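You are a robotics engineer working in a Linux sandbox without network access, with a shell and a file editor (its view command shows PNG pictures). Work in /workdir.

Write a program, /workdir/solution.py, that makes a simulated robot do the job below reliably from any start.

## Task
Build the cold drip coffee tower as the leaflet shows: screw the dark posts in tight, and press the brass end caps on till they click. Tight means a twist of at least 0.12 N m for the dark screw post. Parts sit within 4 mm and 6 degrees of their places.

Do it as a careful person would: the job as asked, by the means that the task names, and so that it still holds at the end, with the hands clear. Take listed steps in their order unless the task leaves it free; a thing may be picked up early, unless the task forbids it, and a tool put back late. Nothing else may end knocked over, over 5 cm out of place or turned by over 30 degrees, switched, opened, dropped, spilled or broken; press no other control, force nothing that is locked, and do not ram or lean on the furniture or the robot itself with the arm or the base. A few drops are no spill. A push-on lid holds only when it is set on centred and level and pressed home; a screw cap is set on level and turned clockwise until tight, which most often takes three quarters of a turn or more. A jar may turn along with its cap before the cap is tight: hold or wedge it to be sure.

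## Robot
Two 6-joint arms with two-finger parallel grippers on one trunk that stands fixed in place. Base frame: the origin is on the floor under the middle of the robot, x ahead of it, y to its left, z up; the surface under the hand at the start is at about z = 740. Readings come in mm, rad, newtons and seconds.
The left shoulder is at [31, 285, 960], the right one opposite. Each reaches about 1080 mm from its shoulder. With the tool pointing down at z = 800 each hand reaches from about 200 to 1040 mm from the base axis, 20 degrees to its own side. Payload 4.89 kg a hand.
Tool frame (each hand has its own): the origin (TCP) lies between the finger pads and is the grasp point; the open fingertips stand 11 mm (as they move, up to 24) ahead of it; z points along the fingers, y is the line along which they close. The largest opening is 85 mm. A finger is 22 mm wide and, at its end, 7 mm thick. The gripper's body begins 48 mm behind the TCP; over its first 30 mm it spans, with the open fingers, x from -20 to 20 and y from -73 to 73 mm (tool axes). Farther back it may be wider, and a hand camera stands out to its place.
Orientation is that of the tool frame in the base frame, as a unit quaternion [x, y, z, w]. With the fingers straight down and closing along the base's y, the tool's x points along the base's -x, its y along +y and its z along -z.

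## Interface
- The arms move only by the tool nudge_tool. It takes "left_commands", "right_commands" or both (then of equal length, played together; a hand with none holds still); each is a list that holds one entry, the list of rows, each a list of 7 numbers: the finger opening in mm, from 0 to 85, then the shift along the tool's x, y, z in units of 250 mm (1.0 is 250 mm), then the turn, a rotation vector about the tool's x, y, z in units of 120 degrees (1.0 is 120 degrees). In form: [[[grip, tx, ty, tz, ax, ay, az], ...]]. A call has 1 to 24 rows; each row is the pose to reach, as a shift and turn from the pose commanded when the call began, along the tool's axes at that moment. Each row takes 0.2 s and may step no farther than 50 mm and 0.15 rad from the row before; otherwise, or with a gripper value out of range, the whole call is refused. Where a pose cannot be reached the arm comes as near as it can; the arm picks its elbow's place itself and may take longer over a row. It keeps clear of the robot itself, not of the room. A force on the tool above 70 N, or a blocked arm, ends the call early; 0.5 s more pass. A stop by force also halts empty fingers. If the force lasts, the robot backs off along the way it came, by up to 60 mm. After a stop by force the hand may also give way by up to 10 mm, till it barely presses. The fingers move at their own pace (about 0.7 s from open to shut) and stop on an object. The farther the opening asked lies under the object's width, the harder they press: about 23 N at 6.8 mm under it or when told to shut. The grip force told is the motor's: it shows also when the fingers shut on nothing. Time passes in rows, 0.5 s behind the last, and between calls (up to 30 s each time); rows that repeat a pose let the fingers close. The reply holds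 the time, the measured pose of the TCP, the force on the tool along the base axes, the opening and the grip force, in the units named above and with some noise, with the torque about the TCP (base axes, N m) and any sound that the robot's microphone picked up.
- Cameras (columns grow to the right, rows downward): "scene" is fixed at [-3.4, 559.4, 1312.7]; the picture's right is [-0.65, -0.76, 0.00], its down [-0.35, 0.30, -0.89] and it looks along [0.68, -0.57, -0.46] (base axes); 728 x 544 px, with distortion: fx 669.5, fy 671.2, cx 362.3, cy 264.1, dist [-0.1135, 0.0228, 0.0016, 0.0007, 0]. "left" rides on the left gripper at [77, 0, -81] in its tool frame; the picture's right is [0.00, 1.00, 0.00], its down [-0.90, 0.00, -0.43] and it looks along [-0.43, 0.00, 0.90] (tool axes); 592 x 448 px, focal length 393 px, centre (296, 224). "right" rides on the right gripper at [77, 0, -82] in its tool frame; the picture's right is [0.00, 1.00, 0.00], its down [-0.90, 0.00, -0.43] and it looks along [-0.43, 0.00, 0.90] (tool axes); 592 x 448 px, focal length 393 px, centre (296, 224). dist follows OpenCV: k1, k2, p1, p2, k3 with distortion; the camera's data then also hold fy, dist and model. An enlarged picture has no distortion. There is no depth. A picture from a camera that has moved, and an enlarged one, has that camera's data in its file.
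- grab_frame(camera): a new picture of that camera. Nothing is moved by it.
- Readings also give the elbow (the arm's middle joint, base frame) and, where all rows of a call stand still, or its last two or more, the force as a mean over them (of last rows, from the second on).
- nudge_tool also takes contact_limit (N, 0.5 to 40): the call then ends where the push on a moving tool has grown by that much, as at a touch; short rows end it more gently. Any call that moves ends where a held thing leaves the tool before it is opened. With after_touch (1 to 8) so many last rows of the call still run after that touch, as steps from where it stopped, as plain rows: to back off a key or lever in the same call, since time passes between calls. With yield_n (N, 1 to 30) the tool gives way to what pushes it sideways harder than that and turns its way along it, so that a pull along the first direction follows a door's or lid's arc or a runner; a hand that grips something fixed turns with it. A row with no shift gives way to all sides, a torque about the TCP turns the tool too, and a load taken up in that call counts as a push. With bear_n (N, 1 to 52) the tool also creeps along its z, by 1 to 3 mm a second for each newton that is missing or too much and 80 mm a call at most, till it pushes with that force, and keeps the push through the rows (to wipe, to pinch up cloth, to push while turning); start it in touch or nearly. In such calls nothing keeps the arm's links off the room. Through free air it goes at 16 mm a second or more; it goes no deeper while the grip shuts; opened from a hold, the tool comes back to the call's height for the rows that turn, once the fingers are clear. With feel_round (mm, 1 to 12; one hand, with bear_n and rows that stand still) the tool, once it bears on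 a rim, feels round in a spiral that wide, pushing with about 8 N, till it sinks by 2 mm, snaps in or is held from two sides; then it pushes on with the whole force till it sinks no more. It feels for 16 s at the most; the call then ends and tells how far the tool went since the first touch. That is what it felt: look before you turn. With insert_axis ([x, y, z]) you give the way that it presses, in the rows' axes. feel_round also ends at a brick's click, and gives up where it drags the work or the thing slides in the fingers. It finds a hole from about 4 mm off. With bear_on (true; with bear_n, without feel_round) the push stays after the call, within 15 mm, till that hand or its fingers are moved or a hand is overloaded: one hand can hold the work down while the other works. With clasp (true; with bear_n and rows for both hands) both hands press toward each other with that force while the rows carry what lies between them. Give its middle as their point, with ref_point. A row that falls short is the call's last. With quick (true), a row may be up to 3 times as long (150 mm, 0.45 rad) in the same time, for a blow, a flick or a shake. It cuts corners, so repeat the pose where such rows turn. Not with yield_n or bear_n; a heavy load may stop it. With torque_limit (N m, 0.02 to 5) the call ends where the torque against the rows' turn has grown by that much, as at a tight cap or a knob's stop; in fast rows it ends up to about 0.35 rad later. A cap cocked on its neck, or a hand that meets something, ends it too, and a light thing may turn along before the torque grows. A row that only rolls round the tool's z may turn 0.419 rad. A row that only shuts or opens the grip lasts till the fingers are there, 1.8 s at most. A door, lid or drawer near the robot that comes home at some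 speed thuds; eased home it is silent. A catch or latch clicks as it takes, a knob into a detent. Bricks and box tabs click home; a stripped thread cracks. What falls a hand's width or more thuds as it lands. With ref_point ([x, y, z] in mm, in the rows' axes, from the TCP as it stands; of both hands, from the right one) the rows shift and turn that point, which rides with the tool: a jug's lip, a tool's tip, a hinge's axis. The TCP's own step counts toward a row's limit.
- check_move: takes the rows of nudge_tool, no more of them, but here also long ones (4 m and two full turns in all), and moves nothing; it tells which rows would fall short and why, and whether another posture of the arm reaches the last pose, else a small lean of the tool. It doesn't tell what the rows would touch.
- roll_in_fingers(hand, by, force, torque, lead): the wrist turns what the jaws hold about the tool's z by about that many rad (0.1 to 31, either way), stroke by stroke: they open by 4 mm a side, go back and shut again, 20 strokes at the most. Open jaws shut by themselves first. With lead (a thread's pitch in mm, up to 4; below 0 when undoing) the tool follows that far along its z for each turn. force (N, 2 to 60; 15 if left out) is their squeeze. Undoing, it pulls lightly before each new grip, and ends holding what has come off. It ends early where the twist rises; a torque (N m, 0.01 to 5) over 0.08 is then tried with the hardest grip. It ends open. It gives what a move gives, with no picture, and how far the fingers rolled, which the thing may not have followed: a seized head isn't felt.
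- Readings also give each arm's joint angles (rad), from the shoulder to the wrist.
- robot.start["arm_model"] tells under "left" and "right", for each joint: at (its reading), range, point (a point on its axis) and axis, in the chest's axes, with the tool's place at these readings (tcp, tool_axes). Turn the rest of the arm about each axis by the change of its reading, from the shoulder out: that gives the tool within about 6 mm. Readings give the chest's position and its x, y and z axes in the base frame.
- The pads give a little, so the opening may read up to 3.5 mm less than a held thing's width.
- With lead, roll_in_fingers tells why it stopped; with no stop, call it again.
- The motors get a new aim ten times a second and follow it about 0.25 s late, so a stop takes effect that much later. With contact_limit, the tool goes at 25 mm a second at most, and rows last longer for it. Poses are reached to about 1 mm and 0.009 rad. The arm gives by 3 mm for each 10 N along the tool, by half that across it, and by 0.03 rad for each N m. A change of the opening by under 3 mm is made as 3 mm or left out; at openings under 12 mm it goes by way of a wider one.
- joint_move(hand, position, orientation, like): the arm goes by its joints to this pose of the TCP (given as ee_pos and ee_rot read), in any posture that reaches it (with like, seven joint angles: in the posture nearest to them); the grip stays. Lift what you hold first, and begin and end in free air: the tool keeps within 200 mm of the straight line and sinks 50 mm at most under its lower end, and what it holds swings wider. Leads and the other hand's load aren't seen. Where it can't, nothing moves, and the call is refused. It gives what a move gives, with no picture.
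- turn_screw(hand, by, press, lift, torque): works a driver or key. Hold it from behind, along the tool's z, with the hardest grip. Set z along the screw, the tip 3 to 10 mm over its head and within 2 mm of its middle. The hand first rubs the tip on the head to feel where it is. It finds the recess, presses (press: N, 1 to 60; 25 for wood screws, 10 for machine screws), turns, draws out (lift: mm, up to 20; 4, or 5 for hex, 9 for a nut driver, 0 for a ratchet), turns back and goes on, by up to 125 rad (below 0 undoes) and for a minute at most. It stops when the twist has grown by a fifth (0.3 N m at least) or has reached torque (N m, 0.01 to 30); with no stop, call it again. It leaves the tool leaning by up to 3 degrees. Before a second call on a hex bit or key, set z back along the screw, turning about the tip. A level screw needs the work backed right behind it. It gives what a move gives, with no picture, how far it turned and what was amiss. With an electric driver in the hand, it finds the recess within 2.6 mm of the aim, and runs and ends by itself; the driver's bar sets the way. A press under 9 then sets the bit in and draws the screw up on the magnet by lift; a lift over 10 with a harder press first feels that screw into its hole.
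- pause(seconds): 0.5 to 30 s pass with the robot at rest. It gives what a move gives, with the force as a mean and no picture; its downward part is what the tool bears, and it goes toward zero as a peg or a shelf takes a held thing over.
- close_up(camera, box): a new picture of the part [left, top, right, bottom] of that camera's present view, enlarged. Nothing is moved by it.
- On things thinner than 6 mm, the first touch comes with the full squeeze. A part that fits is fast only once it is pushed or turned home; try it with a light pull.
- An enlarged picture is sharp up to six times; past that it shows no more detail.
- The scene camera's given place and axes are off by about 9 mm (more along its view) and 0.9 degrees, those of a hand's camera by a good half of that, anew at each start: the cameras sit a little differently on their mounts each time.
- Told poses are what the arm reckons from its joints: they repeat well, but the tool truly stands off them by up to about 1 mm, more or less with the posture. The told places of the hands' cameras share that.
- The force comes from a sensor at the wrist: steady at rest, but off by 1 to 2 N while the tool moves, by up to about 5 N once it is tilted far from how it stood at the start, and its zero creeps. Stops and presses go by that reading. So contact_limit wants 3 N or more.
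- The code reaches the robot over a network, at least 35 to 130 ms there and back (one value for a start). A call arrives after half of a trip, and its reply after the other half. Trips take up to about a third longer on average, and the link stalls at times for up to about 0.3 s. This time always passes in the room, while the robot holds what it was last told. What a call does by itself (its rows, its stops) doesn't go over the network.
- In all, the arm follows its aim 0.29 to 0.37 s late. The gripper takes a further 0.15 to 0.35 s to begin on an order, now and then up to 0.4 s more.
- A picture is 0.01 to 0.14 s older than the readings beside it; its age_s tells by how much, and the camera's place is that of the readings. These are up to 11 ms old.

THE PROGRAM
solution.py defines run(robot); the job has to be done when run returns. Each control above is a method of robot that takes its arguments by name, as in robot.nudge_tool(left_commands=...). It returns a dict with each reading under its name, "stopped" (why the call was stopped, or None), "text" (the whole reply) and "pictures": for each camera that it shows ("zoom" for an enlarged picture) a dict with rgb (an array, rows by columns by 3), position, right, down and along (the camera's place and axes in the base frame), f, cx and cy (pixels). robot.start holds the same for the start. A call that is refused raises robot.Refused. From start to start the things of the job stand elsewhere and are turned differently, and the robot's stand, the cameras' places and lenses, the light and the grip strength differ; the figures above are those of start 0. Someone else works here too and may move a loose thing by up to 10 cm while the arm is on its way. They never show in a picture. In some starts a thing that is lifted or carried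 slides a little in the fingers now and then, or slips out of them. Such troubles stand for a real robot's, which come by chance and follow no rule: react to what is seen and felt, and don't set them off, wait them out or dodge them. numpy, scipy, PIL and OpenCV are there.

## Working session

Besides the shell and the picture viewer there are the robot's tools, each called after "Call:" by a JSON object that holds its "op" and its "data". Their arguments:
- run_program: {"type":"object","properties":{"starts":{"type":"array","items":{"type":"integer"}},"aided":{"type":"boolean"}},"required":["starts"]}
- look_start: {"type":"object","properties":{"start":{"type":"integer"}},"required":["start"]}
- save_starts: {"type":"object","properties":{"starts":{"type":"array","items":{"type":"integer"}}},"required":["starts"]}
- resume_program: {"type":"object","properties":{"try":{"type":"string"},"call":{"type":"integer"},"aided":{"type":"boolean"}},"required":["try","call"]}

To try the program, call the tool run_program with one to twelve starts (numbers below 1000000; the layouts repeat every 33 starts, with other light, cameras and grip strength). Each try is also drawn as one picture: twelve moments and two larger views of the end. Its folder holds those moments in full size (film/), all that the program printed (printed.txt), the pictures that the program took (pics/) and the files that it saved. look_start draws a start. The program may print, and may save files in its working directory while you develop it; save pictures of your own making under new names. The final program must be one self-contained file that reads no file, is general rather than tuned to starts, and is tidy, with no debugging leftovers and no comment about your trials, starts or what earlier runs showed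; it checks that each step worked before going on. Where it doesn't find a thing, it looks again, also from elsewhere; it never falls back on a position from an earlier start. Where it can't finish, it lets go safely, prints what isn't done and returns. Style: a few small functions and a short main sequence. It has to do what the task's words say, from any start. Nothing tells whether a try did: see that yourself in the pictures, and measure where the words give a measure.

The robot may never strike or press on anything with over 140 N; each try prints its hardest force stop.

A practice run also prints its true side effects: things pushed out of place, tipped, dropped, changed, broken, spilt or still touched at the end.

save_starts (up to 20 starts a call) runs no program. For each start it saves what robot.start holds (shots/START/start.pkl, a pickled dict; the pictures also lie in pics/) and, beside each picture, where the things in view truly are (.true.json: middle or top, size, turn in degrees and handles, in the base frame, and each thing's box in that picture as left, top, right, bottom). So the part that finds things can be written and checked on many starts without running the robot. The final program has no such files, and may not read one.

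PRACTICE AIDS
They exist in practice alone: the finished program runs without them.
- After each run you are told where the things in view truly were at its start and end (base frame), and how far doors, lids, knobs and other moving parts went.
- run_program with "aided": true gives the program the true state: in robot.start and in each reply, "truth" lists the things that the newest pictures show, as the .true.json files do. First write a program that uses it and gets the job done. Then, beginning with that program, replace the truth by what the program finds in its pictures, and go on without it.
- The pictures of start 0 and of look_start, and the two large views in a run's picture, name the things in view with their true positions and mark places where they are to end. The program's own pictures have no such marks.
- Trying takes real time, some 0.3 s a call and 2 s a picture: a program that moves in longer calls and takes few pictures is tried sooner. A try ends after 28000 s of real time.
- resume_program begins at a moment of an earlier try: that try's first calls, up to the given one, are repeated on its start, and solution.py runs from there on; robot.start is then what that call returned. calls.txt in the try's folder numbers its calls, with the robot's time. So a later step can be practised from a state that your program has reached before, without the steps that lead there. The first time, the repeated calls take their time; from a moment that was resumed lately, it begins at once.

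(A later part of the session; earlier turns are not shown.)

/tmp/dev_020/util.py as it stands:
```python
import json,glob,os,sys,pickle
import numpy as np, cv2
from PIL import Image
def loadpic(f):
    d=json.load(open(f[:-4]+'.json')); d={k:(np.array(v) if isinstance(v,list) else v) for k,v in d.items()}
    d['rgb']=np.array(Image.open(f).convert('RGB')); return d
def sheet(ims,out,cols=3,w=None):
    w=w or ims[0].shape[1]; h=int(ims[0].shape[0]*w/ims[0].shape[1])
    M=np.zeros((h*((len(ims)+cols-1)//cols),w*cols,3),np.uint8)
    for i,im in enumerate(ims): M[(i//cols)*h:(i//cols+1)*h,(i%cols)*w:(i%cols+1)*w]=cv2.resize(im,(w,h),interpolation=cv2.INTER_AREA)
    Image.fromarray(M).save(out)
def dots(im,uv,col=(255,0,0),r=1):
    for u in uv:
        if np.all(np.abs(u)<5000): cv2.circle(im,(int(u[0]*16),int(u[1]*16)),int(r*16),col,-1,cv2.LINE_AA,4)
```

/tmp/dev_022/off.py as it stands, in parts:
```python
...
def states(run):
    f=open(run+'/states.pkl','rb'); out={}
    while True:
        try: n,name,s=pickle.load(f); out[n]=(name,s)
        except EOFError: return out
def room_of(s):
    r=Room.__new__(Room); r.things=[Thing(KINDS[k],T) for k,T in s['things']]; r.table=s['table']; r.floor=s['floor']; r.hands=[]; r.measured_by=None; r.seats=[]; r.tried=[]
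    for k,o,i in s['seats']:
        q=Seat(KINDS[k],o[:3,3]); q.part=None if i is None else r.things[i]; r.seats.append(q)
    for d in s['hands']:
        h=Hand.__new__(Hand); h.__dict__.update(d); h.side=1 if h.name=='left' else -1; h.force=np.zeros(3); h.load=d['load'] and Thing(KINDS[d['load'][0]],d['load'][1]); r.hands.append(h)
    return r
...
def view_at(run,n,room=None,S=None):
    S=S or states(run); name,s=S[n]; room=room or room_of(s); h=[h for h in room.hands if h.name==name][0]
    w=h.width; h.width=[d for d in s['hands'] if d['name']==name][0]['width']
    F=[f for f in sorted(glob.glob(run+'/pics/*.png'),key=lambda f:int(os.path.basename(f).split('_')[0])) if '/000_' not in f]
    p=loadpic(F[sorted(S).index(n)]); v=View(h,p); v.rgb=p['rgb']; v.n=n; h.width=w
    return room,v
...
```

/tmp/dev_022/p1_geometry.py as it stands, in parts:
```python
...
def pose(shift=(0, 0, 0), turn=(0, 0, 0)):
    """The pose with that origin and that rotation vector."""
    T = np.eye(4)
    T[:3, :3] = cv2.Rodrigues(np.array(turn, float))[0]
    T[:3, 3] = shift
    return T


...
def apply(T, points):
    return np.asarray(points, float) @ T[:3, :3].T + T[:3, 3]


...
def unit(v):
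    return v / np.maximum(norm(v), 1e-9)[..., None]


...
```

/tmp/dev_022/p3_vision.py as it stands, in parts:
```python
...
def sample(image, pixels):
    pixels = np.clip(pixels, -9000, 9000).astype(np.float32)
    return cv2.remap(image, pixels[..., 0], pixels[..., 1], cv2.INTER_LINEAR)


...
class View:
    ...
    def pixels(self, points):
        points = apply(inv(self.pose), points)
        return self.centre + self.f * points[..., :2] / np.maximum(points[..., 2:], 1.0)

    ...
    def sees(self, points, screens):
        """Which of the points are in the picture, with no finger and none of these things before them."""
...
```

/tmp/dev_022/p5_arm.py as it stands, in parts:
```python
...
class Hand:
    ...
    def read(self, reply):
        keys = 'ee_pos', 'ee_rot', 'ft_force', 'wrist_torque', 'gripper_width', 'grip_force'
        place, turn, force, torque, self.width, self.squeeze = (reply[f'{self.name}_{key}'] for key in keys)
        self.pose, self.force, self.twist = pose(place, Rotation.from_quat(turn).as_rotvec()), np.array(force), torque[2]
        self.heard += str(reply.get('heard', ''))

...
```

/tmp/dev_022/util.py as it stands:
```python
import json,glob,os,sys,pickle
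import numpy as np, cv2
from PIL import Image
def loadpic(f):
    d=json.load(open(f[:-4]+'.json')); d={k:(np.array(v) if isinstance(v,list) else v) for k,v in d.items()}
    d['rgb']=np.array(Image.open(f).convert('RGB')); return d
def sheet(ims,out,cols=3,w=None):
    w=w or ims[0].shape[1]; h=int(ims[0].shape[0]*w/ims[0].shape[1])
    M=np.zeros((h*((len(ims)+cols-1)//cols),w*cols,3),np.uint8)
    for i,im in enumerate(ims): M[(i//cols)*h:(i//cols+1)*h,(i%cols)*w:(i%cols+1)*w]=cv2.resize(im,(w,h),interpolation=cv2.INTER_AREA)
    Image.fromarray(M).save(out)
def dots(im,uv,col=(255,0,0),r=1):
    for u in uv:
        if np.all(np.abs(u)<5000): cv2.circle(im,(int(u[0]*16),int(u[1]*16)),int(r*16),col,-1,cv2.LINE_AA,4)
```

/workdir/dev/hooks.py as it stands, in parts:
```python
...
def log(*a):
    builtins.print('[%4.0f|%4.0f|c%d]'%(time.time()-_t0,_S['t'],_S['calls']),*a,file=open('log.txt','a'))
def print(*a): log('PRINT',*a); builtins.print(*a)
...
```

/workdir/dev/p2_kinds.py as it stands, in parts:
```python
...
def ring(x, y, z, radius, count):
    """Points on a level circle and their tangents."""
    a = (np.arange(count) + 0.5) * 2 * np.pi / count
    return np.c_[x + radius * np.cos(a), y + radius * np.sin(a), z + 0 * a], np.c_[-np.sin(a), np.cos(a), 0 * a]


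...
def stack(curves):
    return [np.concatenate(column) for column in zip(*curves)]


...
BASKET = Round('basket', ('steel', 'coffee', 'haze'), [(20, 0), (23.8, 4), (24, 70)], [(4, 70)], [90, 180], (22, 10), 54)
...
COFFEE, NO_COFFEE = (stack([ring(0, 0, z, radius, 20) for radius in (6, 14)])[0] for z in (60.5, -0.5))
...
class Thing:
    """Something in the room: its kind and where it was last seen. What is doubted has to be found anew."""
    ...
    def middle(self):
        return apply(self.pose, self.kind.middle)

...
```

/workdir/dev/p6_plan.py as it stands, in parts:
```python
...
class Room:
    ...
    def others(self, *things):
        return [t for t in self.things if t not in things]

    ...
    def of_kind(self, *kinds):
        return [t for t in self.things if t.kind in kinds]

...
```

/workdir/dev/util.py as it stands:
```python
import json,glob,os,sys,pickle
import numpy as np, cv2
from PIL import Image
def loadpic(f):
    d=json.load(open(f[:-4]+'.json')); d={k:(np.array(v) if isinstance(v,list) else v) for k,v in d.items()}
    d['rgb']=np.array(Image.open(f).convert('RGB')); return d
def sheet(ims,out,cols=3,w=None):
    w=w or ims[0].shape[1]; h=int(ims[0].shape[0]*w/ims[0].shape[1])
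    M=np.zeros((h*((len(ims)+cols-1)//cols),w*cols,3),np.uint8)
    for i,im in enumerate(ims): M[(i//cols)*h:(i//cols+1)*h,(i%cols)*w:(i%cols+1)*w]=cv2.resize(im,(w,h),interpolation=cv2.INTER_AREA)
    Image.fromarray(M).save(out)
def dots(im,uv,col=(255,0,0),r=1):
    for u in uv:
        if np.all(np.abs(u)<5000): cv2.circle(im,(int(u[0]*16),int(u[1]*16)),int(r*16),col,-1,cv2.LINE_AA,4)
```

View /workdir/pics/v.png

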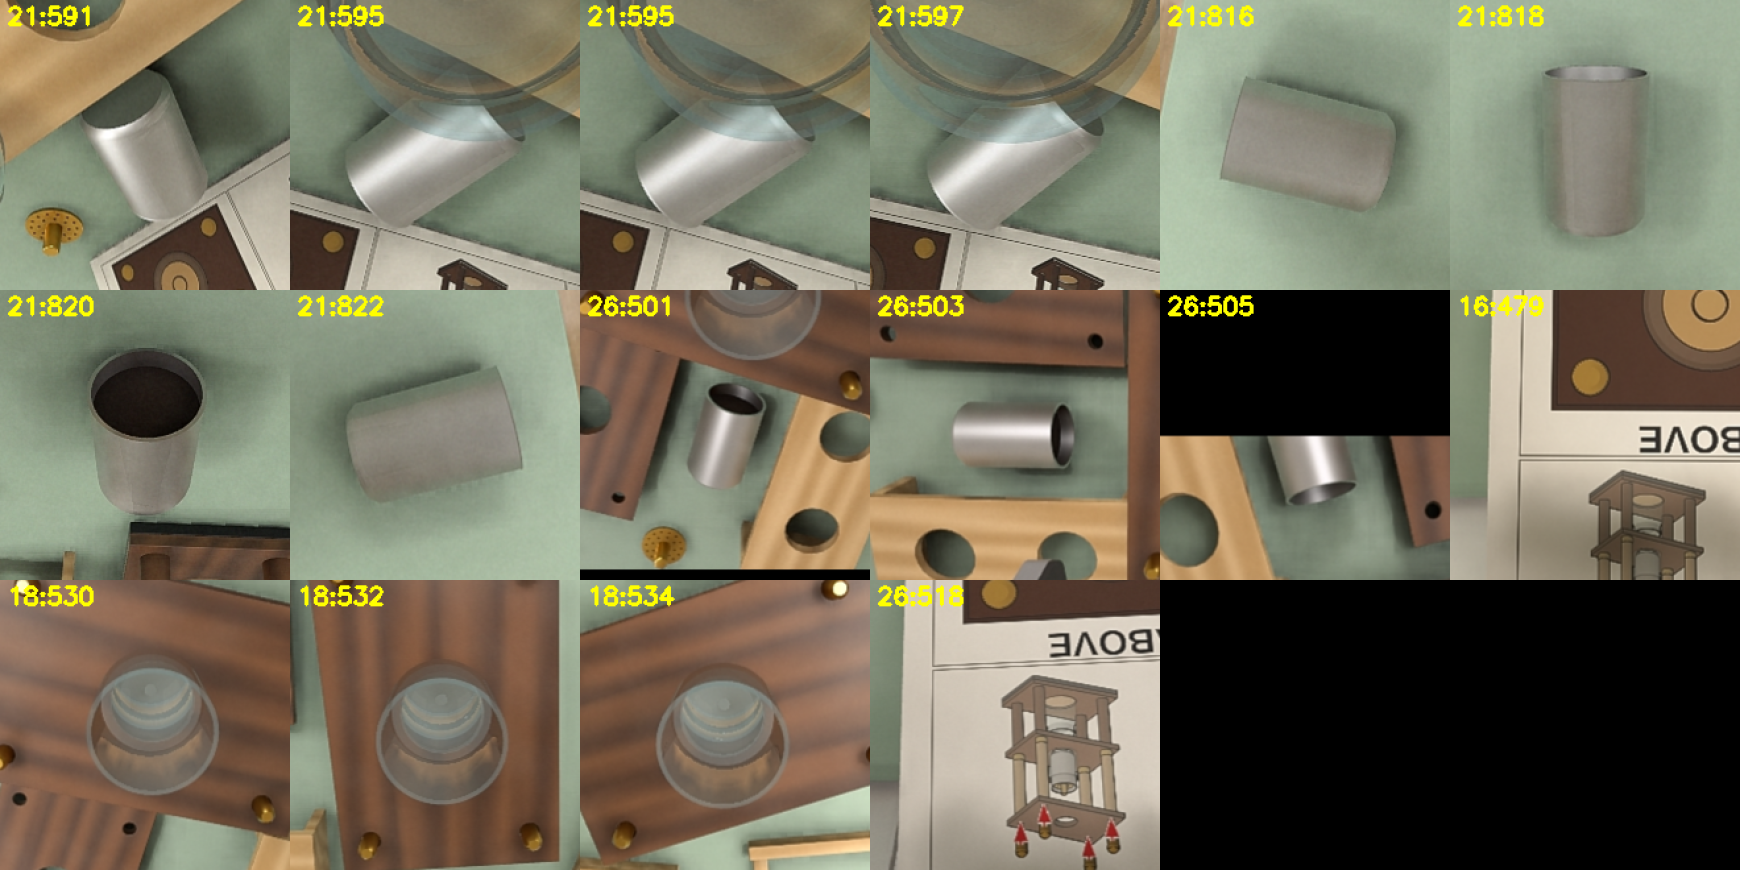

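```bash
cd /workdir && cat > dev/t_b.py <<'EOF'
exec(open('/workdir/dev/off.py').read())
import re
def uvl(v,pts):
    u,w,l=cv2.split(v.chroma-np.float32(v.hand.table_tint)); t=l[np.hypot(u,w)<.03]; l=l-(np.percentile(t,60) if t.size>3000 else 0)
    at=v.pixels(pts)[None]; return np.array([sample(np.float32(c),at)[0] for c in (u,w,l)]).T
def q(a): return ' '.join('%5.2f/%5.2f/%5.2f'%tuple(np.percentile(c,[15,50,85])) for c in a.T)
cases=[('026_start21',597),('026_start21',822),('026_start26',505),('026_start30',0),('026_start28',0),('026_start12',0),('022_start16',0),('022_start9',0),('026_start18',534),('026_start16',481),('026_start36',460)]
for r,n in cases:
    run='runs/'+r; S=states(run); K=sorted(S); L=open(run+'/log.txt').read()
    if not n:
        m=[x for x in re.finditer(r'c(\d+)\] find basket',L) if int(x.group(1))>60]
        if len(m)<2: continue
        n=int(m[1].group(1))
    room=room_of(S[min(k for k in K if k>n)][1]); b=room.of_kind(BASKET)[0]; print(r,n,b.middle.round(),b.pose[:3,2].round(2))
    for k in [k for k in K if k<=n][-4:]:
        v=view_at(run,k,room,S)[1]; eye=v.pose[:3,3]
        pts=stack([ring(0,0,z,24.2,24) for z in (10,22,35,48,60)])[0]; N=unit(pts*[1,1,0])@b.pose[:3,:3].T; pts=apply(b.pose,pts); d=unit(pts-eye); R=d-2*(d*N).sum(1)[:,None]*N
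        ok=v.sees(pts,room.things)&((d*N).sum(1)<-.3)&(R[:,2]>.2)
        s=' side %3d %s'%(ok.sum(),q(uvl(v,pts[ok]))) if ok.sum()>5 else ' '*63
        for name,T in (('top',b.pose),('foot',b.pose@BASKET.end_for_end)):
            p=apply(T,COFFEE); ok=v.sees(p,[Thing(BASKET,T)]+room.others(b))
            if ok.sum()>5: s+=' | %s %2d %s'%(name,ok.sum(),q(uvl(v,p[ok])))
        print('  ',k,s)
EOF
python dev/t_b.py
```

```text
026_start21 597 [ 981. -253.  764.] [ 0.88 -0.47 -0.  ]
   587  side  25  0.10/ 0.12/ 0.13  0.05/ 0.10/ 0.13 -0.20/ 0.16/ 0.45 | top 20  0.11/ 0.11/ 0.13  0.07/ 0.10/ 0.12 -0.10/ 0.23/ 0.33 | foot  8  0.10/ 0.12/ 0.13  0.08/ 0.10/ 0.13 -0.01/ 0.17/ 0.43
   591  side  25  0.12/ 0.13/ 0.13  0.05/ 0.06/ 0.10 -0.27/-0.23/ 0.03 | foot 34  0.03/ 0.04/ 0.05 -0.03/-0.02/-0.00 -0.82/-0.79/-0.76
   595  side  20  0.07/ 0.11/ 0.13  0.08/ 0.10/ 0.13 -0.10/ 0.12/ 0.34 | foot 30  0.01/ 0.02/ 0.04  0.05/ 0.11/ 0.12 -0.22/ 0.12/ 0.25
   597  side  22  0.10/ 0.11/ 0.13  0.07/ 0.10/ 0.12 -0.10/ 0.08/ 0.29 | foot 28  0.02/ 0.04/ 0.13 -0.01/ 0.09/ 0.12 -0.35/ 0.03/ 0.23
026_start21 822 [653. -89. 763.] [ 1. -0. -0.]
   816  side  25  0.13/ 0.13/ 0.13  0.05/ 0.06/ 0.08 -0.28/-0.20/-0.18 | foot 40  0.12/ 0.13/ 0.13  0.07/ 0.07/ 0.08 -0.22/-0.18/-0.17
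   818  side  22  0.12/ 0.13/ 0.14  0.04/ 0.06/ 0.07 -0.33/-0.27/-0.23 | foot 35  0.12/ 0.13/ 0.13  0.06/ 0.07/ 0.07 -0.30/-0.25/-0.23
   820  side  20  0.13/ 0.14/ 0.15  0.05/ 0.05/ 0.06 -0.35/-0.27/-0.21 | foot 40  0.29/ 0.31/ 0.34 -0.06/-0.03/-0.00 -1.98/-1.84/-1.74
   822  side  25  0.12/ 0.13/ 0.14  0.04/ 0.06/ 0.07 -0.32/-0.23/-0.21 | foot 40  0.12/ 0.12/ 0.13  0.07/ 0.08/ 0.08 -0.22/-0.22/-0.19
026_start26 505 [ 641. -315.  763.] [-0.03 -1.    0.06]
   498  side  25  0.11/ 0.13/ 0.14  0.05/ 0.09/ 0.12 -0.20/-0.10/ 0.27 | foot 37  0.10/ 0.12/ 0.14  0.07/ 0.10/ 0.13 -0.16/ 0.03/ 0.36
   501  side  25  0.11/ 0.13/ 0.15  0.04/ 0.08/ 0.11 -0.17/-0.13/ 0.15 | foot 31  0.11/ 0.32/ 0.34 -0.09/-0.06/ 0.02 -2.15/-1.99/-0.62
   503  side  25  0.11/ 0.12/ 0.15  0.04/ 0.09/ 0.12 -0.22/-0.10/ 0.21 | foot 33  0.11/ 0.15/ 0.28 -0.03/ 0.04/ 0.11 -2.01/-0.91/ 0.01
   505  side  10  0.11/ 0.13/ 0.14  0.06/ 0.09/ 0.13 -0.15/-0.11/ 0.30 | foot 36  0.10/ 0.12/ 0.13  0.08/ 0.10/ 0.14 -0.14/ 0.06/ 0.37
026_start30 533 [ 700. -376.  775.] [0. 0. 1.]
   526                                                                
   529                                                                 | top 40  0.31/ 0.35/ 0.37 -0.01/ 0.01/ 0.02 -1.10/-1.03/-0.99
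   531                                                                 | top 40  0.32/ 0.34/ 0.36 -0.00/ 0.01/ 0.02 -1.13/-1.02/-0.97
   533                                                                 | top 40  0.33/ 0.34/ 0.36 -0.00/ 0.00/ 0.02 -1.19/-1.06/-1.04
026_start28 541 [ 670. -237.  799.] [0. 0. 1.]
   534                                                                
   537                                                                 | top 40  0.32/ 0.35/ 0.36 -0.00/ 0.01/ 0.02 -1.12/-1.04/-1.02
   539                                                                 | top 40  0.32/ 0.34/ 0.36 -0.00/ 0.01/ 0.02 -1.15/-1.08/-1.05
   541                                                                 | top 40  0.32/ 0.35/ 0.36 -0.00/ 0.00/ 0.02 -1.19/-1.10/-1.08
026_start12 537 [748.  98. 765.] [ 0.38 -0.93 -0.01]
   531  side  25  0.12/ 0.13/ 0.15  0.03/ 0.10/ 0.11 -0.27/ 0.02/ 0.29 | foot 36  0.11/ 0.13/ 0.14  0.08/ 0.10/ 0.11 -0.16/ 0.11/ 0.29
   533  side  20  0.11/ 0.13/ 0.14  0.06/ 0.08/ 0.11 -0.17/-0.09/ 0.20 | foot 40  0.04/ 0.06/ 0.09 -0.03/-0.02/-0.00 -0.35/-0.31/-0.27
   535  side  25  0.11/ 0.13/ 0.14  0.05/ 0.10/ 0.11 -0.24/ 0.04/ 0.26 | foot 40  0.12/ 0.13/ 0.14  0.08/ 0.11/ 0.11 -0.15/ 0.21/ 0.27
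   537  side  25  0.11/ 0.12/ 0.14  0.04/ 0.09/ 0.12 -0.30/-0.09/ 0.27 | top 37  0.11/ 0.11/ 0.13  0.08/ 0.11/ 0.12 -0.19/ 0.07/ 0.27
022_start16 604 [ 824. -288.  766.] [-0.3  -0.96  0.  ]
   597                                                                
   600  side  25  0.10/ 0.13/ 0.13  0.06/ 0.09/ 0.13 -0.16/-0.13/ 0.30 | foot 35  0.02/ 0.08/ 0.12  0.01/ 0.05/ 0.11 -0.47/-0.20/ 0.11
   602  side  17  0.11/ 0.12/ 0.13  0.07/ 0.09/ 0.13 -0.14/-0.07/ 0.30 | foot  6  0.08/ 0.11/ 0.12  0.04/ 0.09/ 0.11 -0.25/-0.06/ 0.14
   604                                                                 | foot 34  0.11/ 0.12/ 0.12  0.07/ 0.10/ 0.11 -0.05/ 0.02/ 0.22
022_start9 583 [ 514. -339.  765.] [-0.72 -0.69  0.01]
   577                                                                
   579  side  25  0.10/ 0.12/ 0.13  0.06/ 0.09/ 0.12 -0.25/-0.17/ 0.28 | foot 40  0.10/ 0.12/ 0.13  0.08/ 0.09/ 0.10 -0.23/-0.09/ 0.18
   581  side  25  0.10/ 0.12/ 0.13  0.06/ 0.08/ 0.09 -0.17/-0.14/ 0.14 | top 37  0.10/ 0.11/ 0.13  0.07/ 0.09/ 0.10 -0.17/-0.07/ 0.20
   583  side  25  0.09/ 0.11/ 0.12  0.04/ 0.08/ 0.10 -0.21/-0.11/ 0.20 | top 34  0.11/ 0.12/ 0.12  0.07/ 0.08/ 0.11 -0.12/-0.08/ 0.23
026_start18 534 [663. -87. 910.] [ 0.  0. -1.]
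   527                                                                 | foot 40  0.07/ 0.10/ 0.17  0.03/ 0.07/ 0.09 -0.47/-0.33/-0.22
   530                                                                 | foot 40  0.07/ 0.19/ 0.23 -0.01/ 0.05/ 0.08 -0.54/-0.42/-0.29
   532                                                                 | foot 40  0.05/ 0.11/ 0.24 -0.03/ 0.07/ 0.09 -0.49/-0.41/-0.25
   534                                                                 | foot 40  0.06/ 0.10/ 0.23  0.00/ 0.07/ 0.09 -0.45/-0.39/-0.24
026_start16 481 [1074. -533.  764.] [-0.01  0.99  0.13]
   475                                                                
   477                                                                
   479                                                                
   481                                                                 | foot 40  0.14/ 0.14/ 0.14  0.04/ 0.05/ 0.05  0.03/ 0.03/ 0.04
026_start36 460 [1098. -122.  753.] [ 0.02 -1.    0.05]
   454                                                                
   456                                                                
   458                                                                
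   460                                                                
```

```bash
cd /workdir && wc -l dev/p*.py && cat dev/p1_geometry.py dev/p2*.py
```

```text
   69 dev/p1_geometry.py
  244 dev/p2_kinds.py
  266 dev/p3_vision.py
  215 dev/p4_search.py
  138 dev/p5_arm.py
  337 dev/p6_plan.py
  575 dev/p7_task.py
    9 dev/plot.py
 1853 total
"""Builds the cold drip coffee tower of the leaflet with two arms and their hand cameras.

Lengths are in mm and angles in rad. A pose is a 4 x 4 matrix in the robot's base frame.
A part's own frame has its origin under the middle of the part and z up along its axis.
"""
from collections import Counter, namedtuple
from copy import copy
from functools import cached_property, lru_cache
from itertools import product

import cv2
import numpy as np
from scipy import ndimage
from scipy.spatial.transform import Rotation

DEG = np.pi / 180
UP = np.array([0.0, 0.0, 1.0])
TABLE = 740.0


# ---------------------------------------------------------------- poses

def pose(shift=(0, 0, 0), turn=(0, 0, 0)):
    """The pose with that origin and that rotation vector."""
    T = np.eye(4)
    T[:3, :3] = cv2.Rodrigues(np.array(turn, float))[0]
    T[:3, 3] = shift
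    return T


def upright(x, y, z, yaw=0.0):
    return pose((x, y, z), (0, 0, yaw))


def inv(T):
    return np.linalg.inv(T)


def apply(T, points):
    return np.asarray(points, float) @ T[:3, :3].T + T[:3, 3]


def moved(T, shift):
    """The pose T shifted along the base axes."""
    return pose(shift) @ T


def turn_of(T):
    return Rotation.from_matrix(T[:3, :3]).as_rotvec()


def yaw_of(T):
    return np.arctan2(T[1, 0], T[0, 0])


def tilt_of(T):
    return np.arccos(np.clip(T[2, 2], -1, 1))


def norm(v):
    return np.linalg.norm(v, axis=-1)


def unit(v):
    return v / np.maximum(norm(v), 1e-9)[..., None]


def wrap(angle, period=2 * np.pi):
    return (angle + period / 2) % period - period / 2

# ---------------------------------------------------------------- the kit

def ring(x, y, z, radius, count):
    """Points on a level circle and their tangents."""
    a = (np.arange(count) + 0.5) * 2 * np.pi / count
    return np.c_[x + radius * np.cos(a), y + radius * np.sin(a), z + 0 * a], np.c_[-np.sin(a), np.cos(a), 0 * a]


def line(start, end, step):
    """Points on a straight line and their tangents."""
    count = int(norm(end - start) / step) + 1
    t = (np.arange(count)[:, None] + 0.5) / count
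    return start + t * (end - start), np.tile(unit(end - start), (count, 1))


def stack(curves):
    return [np.concatenate(column) for column in zip(*curves)]


class Round:
    """A turned part, given by (radius, height) pairs from its foot to its top.

    bands: the heights between which it may be gripped. hollow: radius and depth of its mouth.
    tilts: the angles in degrees at which it comes to rest when it has fallen over.
    mirror: the height up to which it mirrors the table and so has no colour of its own.
    pin: the height from which it is a brass pin.
    """

    def __init__(self, name, colours, profile, bands, tilts, hollow=None, mirror=-np.inf, pin=np.inf):
        self.name, self.colours, self.bands, self.hollow, self.mirror, self.pin = name, colours, bands, hollow, mirror, pin
        self.rests, self.tilts = [(0, TABLE)], [0, *tilts]
        self.r, self.z = np.array(profile, float).T
        self.height = self.z[-1]
        self.middle = UP * self.height / 2
        self.size = np.hypot(self.r.max(), self.height / 2)
        self.levels = np.unique(np.r_[self.z[1:] - 0.02, self.z[:-1] + 0.02, np.arange(0.5, self.height, 2)])
        self.end_for_end = pose(2 * UP * np.average(np.arange(self.height), weights=self.radius_at(np.arange(self.height)) ** 4), (0, np.pi, 0))
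        self.hull = stack([ring(0, 0, z, r, 16) for r, z in profile])[0]
        self.skin = stack([ring(0, 0, z, self.radius_at(z), 12) for z in self.levels])[0]
        slopes = np.arctan2(np.diff(np.r_[0, self.z, self.height]), np.diff(np.r_[0, self.r, 0]))
        self.creases = self.z[abs(np.diff(slopes)) > 32 * DEG]

    def yaws(self, tilt):
        return np.arange(0, 360, 360 if tilt % 180 == 0 else 15) * DEG

    def radius_at(self, z):
        return np.interp(z, self.z + 1e-6 * np.arange(len(self.z)), self.r, left=0, right=0)

    def gap(self, points):
        """Distance from points in the part's frame to the part."""
        r, z = np.hypot(points[..., 0], points[..., 1]), points[..., 2]
        best = np.full(r.shape, np.inf)
        for r0, z0, r1, z1 in zip(np.r_[0, self.r], np.r_[0, self.z], np.r_[self.r, 0], np.r_[self.z, self.height]):
            t = np.clip(((r - r0) * (r1 - r0) + (z - z0) * (z1 - z0)) / ((r1 - r0) ** 2 + (z1 - z0) ** 2), 0, 1)
            best = np.minimum(best, (r - r0 - t * (r1 - r0)) ** 2 + (z - z0 - t * (z1 - z0)) ** 2)
        gap = np.sqrt(best) * np.where(r < self.radius_at(z), -1, 1)
        if self.hollow:
            to_wall = np.hypot(self.hollow[0] - r, np.maximum(z - self.height, 0))
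            gap = np.where(r < self.hollow[0], np.maximum(gap, np.minimum(to_wall, z - self.height + self.hollow[1])), gap)
        return gap

    def balls(self):
        """Balls (x, y, z, radius) that fill out the part's skin."""
        balls = []
        for z in np.linspace(4, self.height - 4, int(self.height / 11) + 2):
            r = self.radius_at(np.array([z - 3, z, z + 3])).max()
            size = min(r if r < 12 else 6, z, self.height - z)
            points = ring(0, 0, z, r - size, 1 if r == size else int(4 + r / 4))[0]
            balls.append(np.c_[points, np.full(len(points), size)])
        return np.vstack(balls)

    def cuts(self, points, eye):
        """For the sight lines to these points: whether the part lies before the point, and anywhere on the line."""
        way = points - eye
        t = (self.levels - eye[2]) / np.where(abs(way[:, 2:]) < 1e-6, 1e-6, way[:, 2:])
        t = np.c_[t, -(way[:, :2] @ eye[:2]) / np.maximum(norm(way[:, :2]) ** 2, 1e-9)]
        x, y, z = (eye[k] + t * way[:, k:k + 1] for k in range(3))
        r = np.hypot(x, y)
        hit = r < self.radius_at(z) - 0.25
        solid = (r > self.hollow[0] + 0.25) | (z < self.height - self.hollow[1] - 0.25) if self.hollow else True
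        return (hit & solid & (t < 1)).any(1), hit.any(1)

    def hides(self, points, eye):
        return self.cuts(points, eye)[0] & (self.colours[0] != 'glass')

    def edges(self, eye):
        """The edges seen from eye: points, tangents, and which of them belong to the outline."""
        mouth = [(self.hollow[0], self.height)] if self.hollow else []
        curves = [ring(0, 0, z, r, int(10 + 1.3 * r)) for r, z in [*zip(self.r, self.z), *mouth]]
        away, bearing = max(norm(eye[:2]), 1e-6), np.arctan2(eye[1], eye[0])
        for r0, z0, r1, z1 in zip(self.r, self.z, self.r[1:], self.z[1:]):
            cosine = (r0 + (r1 - r0) * (eye[2] - z0) / (z1 - z0)) / away if z1 - z0 > 1 else 2
            for a in bearing + np.arccos(cosine) * np.array([-1, 1]) if abs(cosine) < 1 else ():
                curves.append(line(*np.array([[r * np.cos(a), r * np.sin(a), z] for r, z in ((r0, z0), (r1, z1))]), 4))
        points, tangents = stack(curves)
        hidden, inner = self.cuts(points, eye)
        if self.colours[0] == 'glass':
            seen = ~inner | (points[:, 2] == self.height)
        else:
            seen = ~hidden & (~inner | np.isin(points[:, 2], self.creases))
        return points[seen], tangents[seen], (~inner & (points[:, 2] > self.mirror))[seen]


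class Slab:
    """A board with round holes (x, y, radius) in its top; through is the radius of an open hole in its middle."""

    def __init__(self, name, colours, box, holes=(), through=0, rest=(0, TABLE)):
        self.name, self.colours, self.holes, self.through = name, colours, holes, through
        self.rests, self.tilts, self.mirror, self.pin = [rest], [rest[0]], -np.inf, np.inf
        self.half, self.height = np.array(box) / 2, box[2]
        self.middle = UP * self.height / 2
        self.size = norm(self.half)
        self.hull = np.vstack([self.corners(0), self.corners(self.height)])

    def yaws(self, tilt):
        return np.arange(-90, 90, 6) * DEG if abs(tilt) < 45 else [0.0]

    def corners(self, z, inset=0.0):
        a, b = self.half[:2] - inset
        return np.array([[a, b, z], [-a, b, z], [-a, -b, z], [a, -b, z]])

    def border(self, z, inset, step):
        corners = self.corners(z, inset)
        return stack([line(p, q, step) for p, q in zip(corners, np.roll(corners, -1, 0))])

    def gap(self, points):
        q = abs(points - self.middle) - self.half
        gap = norm(np.maximum(q, 0)) + np.minimum(q.max(-1), 0)
        inside = self.through - norm(points[..., :2])
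        return np.where(inside > 0, np.hypot(inside, np.maximum(q[..., 2], 0)), gap)

    def balls(self):
        points = np.vstack([self.corners(5, 4), self.border(5, 5, 14)[0], self.border(5, 28, 18)[0]])
        return np.c_[points, np.full(len(points), 5.0)]

    def hides(self, points, eye):
        hidden = np.zeros(len(points), bool)
        for z in (0.5, self.height - 0.5):
            t = (z - eye[2]) / (points[:, 2:] - eye[2] + 1e-9)
            hidden |= (t[:, 0] > 0) & (t[:, 0] < 0.998) & (self.gap(eye + t * (points - eye)) < 0)
        return hidden

    def edges(self, eye):
        rim = self.border(self.height, 0, 9)
        points, tangents = stack([rim] + [ring(x, y, self.height, r, int(10 + 0.9 * r)) for x, y, r in self.holes])
        return points, tangents, np.arange(len(points)) < len(rim[0])


CORNERS = np.array([[72, 45], [-72, 45], [-72, -45], [72, -45]], float)

BASE = Slab('base', ('dark',), (190, 130, 20), [(0, 0, 33.3)] + [(x, y, r) for x, y in CORNERS for r in (4.2, 7.5)])
PLATE = Slab('plate', ('dark',), (184, 124, 10), [(0, 0, 21.9)] + [(x, y, 5.6) for x, y in CORNERS], 22, (0, TABLE + 14))
BATTEN = Slab('batten', ('pale',), (12, 120, 14))
RACK = Slab('rack', ('pale', 'dark'), (236, 116, 20))
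STAND = Slab('stand', ('pale',), (184, 92, 46), [(-44, 0, 22), (44, 0, 22)])
LEAFLET = Slab('leaflet', ('white',), (297, 420, 4), rest=(-60, TABLE))

DARK_POST = Round('dark post', ('dark', 'brass'), [
    (3, 0), (4, 2), (4, 8), (11, 8), (11, 112), (10, 113), (4.9, 113), (4.9, 134), (3, 138)], [(50, 113), (8, 55)], [90], pin=113)
PALE_POST = Round('pale post', ('pale', 'brass'), [
    (11, 0), (11, 136), (4.9, 136), (4.9, 153), (3, 157)], [(70, 136), (0, 75)], [90], pin=136)
CARAFE = Round('carafe', ('glass', 'haze'), [
    (27.5, 0), (31.8, 4), (31.8, 46), (24.5, 63.5), (26.2, 76)], [(4, 47)], [90, 101, 180])
FUNNEL = Round('funnel', ('glass', 'haze'), [
    (4.3, 0), (5, 9), (16, 17), (20.7, 22), (20.7, 30), (28, 30), (28, 86)], [(30, 86)], [53, 92, 180], (26, 52))
BASKET = Round('basket', ('steel', 'coffee', 'haze'), [(20, 0), (23.8, 4), (24, 70)], [(4, 70)], [90, 180], (22, 10), 54)
SCREEN = Round('screen', ('brass',), [(19, 0), (20, 1), (20, 3), (6, 3), (6, 23)], [(3, 23), (0, 3)], [125, 180])
CAP = Round('cap', ('brass',), [
    (10.1, 0), (10.1, 12), (11.2, 16), (11.2, 18.6), (9.9, 20.8), (6, 24), (0.5, 25)], [(0, 21)], [86, 146, 180])
GLOBE = Round('globe', ('glass', 'haze'), [
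    (3, 0), (3, 6), (7, 6), (7, 20), (21, 28), (21, 38), (27, 38), (34.7, 52), (38.6, 60), (41, 75), (39.5, 89),
    (34.8, 101), (26.7, 111), (27, 126)], [(110, 126), (28, 38), (6, 20)], [59, 85, 109, 180], (24.5, 20))
LID = Round('lid', ('pale',), [
    (21.3, 0), (23, 2), (23, 8), (29, 8), (29, 13.5), (7.8, 15), (7.8, 24), (11, 28.5), (9.7, 35)],
    [(24, 35), (8, 14)], [137, 180])

# Points on the coffee in the basket, and points on its steel bottom.
COFFEE, NO_COFFEE = (stack([ring(0, 0, z, radius, 20) for radius in (6, 14)])[0] for z in (60.5, -0.5))

# Where brass begins (1) or ends (-1) along a post: the height, and the radii of the edges that may bound it in a picture.
SEAMS = {
    DARK_POST: [(1, 113, (4.9, 10.5)), (-1, 138, (3, -3))],
    PALE_POST: [(-1, 14, (11,)), (1, 135, (4.9, 10.5)), (-1, 157, (3, -3))],
}

# What is on the table, in the order in which it is looked for.
BOARDS = [PLATE, PLATE, BASE]
KIT = BOARDS + [LEAFLET, RACK] + 4 * [DARK_POST, PALE_POST] + [STAND, BASKET, CARAFE, GLOBE, FUNNEL, LID, SCREEN] + 4 * [CAP]

# The places on a holder where a part may stand, in the holder's frame.
PEGS = [(x, y) for x in (-84, -28, 28, 84) for y in (-30, 30)]
PERCHES = {
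    (DARK_POST, RACK): [(x, y, 12) for x, y in PEGS], (PALE_POST, RACK): [(x, y, 20) for x, y in PEGS],
    (GLOBE, STAND): [(-44, 0, 8), (44, 0, 8)], (FUNNEL, STAND): [(-44, 0, 18), (44, 0, 18)],
    (FUNNEL, BASE): [(0, 0, 16)], (PLATE, BATTEN): [(50, 0, 14)],
}

# The leaflet's steps: the part, where it goes on the base, and the height of its foot above the base's.
MIDDLE = [(0, 0)]
STEPS = [
    (DARK_POST, CORNERS, 12), (CARAFE, MIDDLE, 16), (PLATE, MIDDLE, 125), (FUNNEL, MIDDLE, 105),
    (BASKET, MIDDLE, 139), (SCREEN, MIDDLE, 199), (PALE_POST, CORNERS, 135), (PLATE, MIDDLE, 271),
    (CAP, CORNERS, 281), (GLOBE, MIDDLE, 240), (LID, MIDDLE, 358),
]
PARTS = [step[0] for step in STEPS]


class Thing:
    """Something in the room: its kind and where it was last seen. What is doubted has to be found anew."""

    def __init__(self, kind, where):
        self.kind, self.pose, self.doubted = kind, where, False

    @property
    def middle(self):
        return apply(self.pose, self.kind.middle)

    def gap(self, points):
        return self.kind.gap(apply(inv(self.pose), points))

    def balls(self):
        balls = self.kind.balls()
        return np.c_[apply(self.pose, balls[:, :3]), balls[:, 3]]

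    def edges(self, eye):
        """Points, tangents, a point just inside each, and which belong to the outline."""
        points, tangents, outline = self.kind.edges(apply(inv(self.pose), eye))
        inside = points * [0, 0, 0.96] + 0.04 * self.kind.middle
        return apply(self.pose, points), tangents @ self.pose[:3, :3].T, apply(self.pose, inside), outline

    def hides(self, points, eye):
        """Which of the points it hides from eye."""
        near = norm(np.cross(unit(points - eye), self.middle - eye)) < self.kind.size
        if near.any():
            back = inv(self.pose)
            near[near] = self.kind.hides(apply(back, points[near]), apply(back, eye))
        return near


def resting(kind, x, y, level, tilt=0.0, yaw=0.0):
    """The pose with the part's middle over (x, y), its top leaning towards yaw and its lowest point on that level."""
    T = upright(0, 0, 0, yaw) @ pose(turn=(0, tilt, 0))
    return moved(T, [*([x, y] - apply(T, kind.middle)[:2]), level - apply(T, kind.hull)[:, 2].min()])
```

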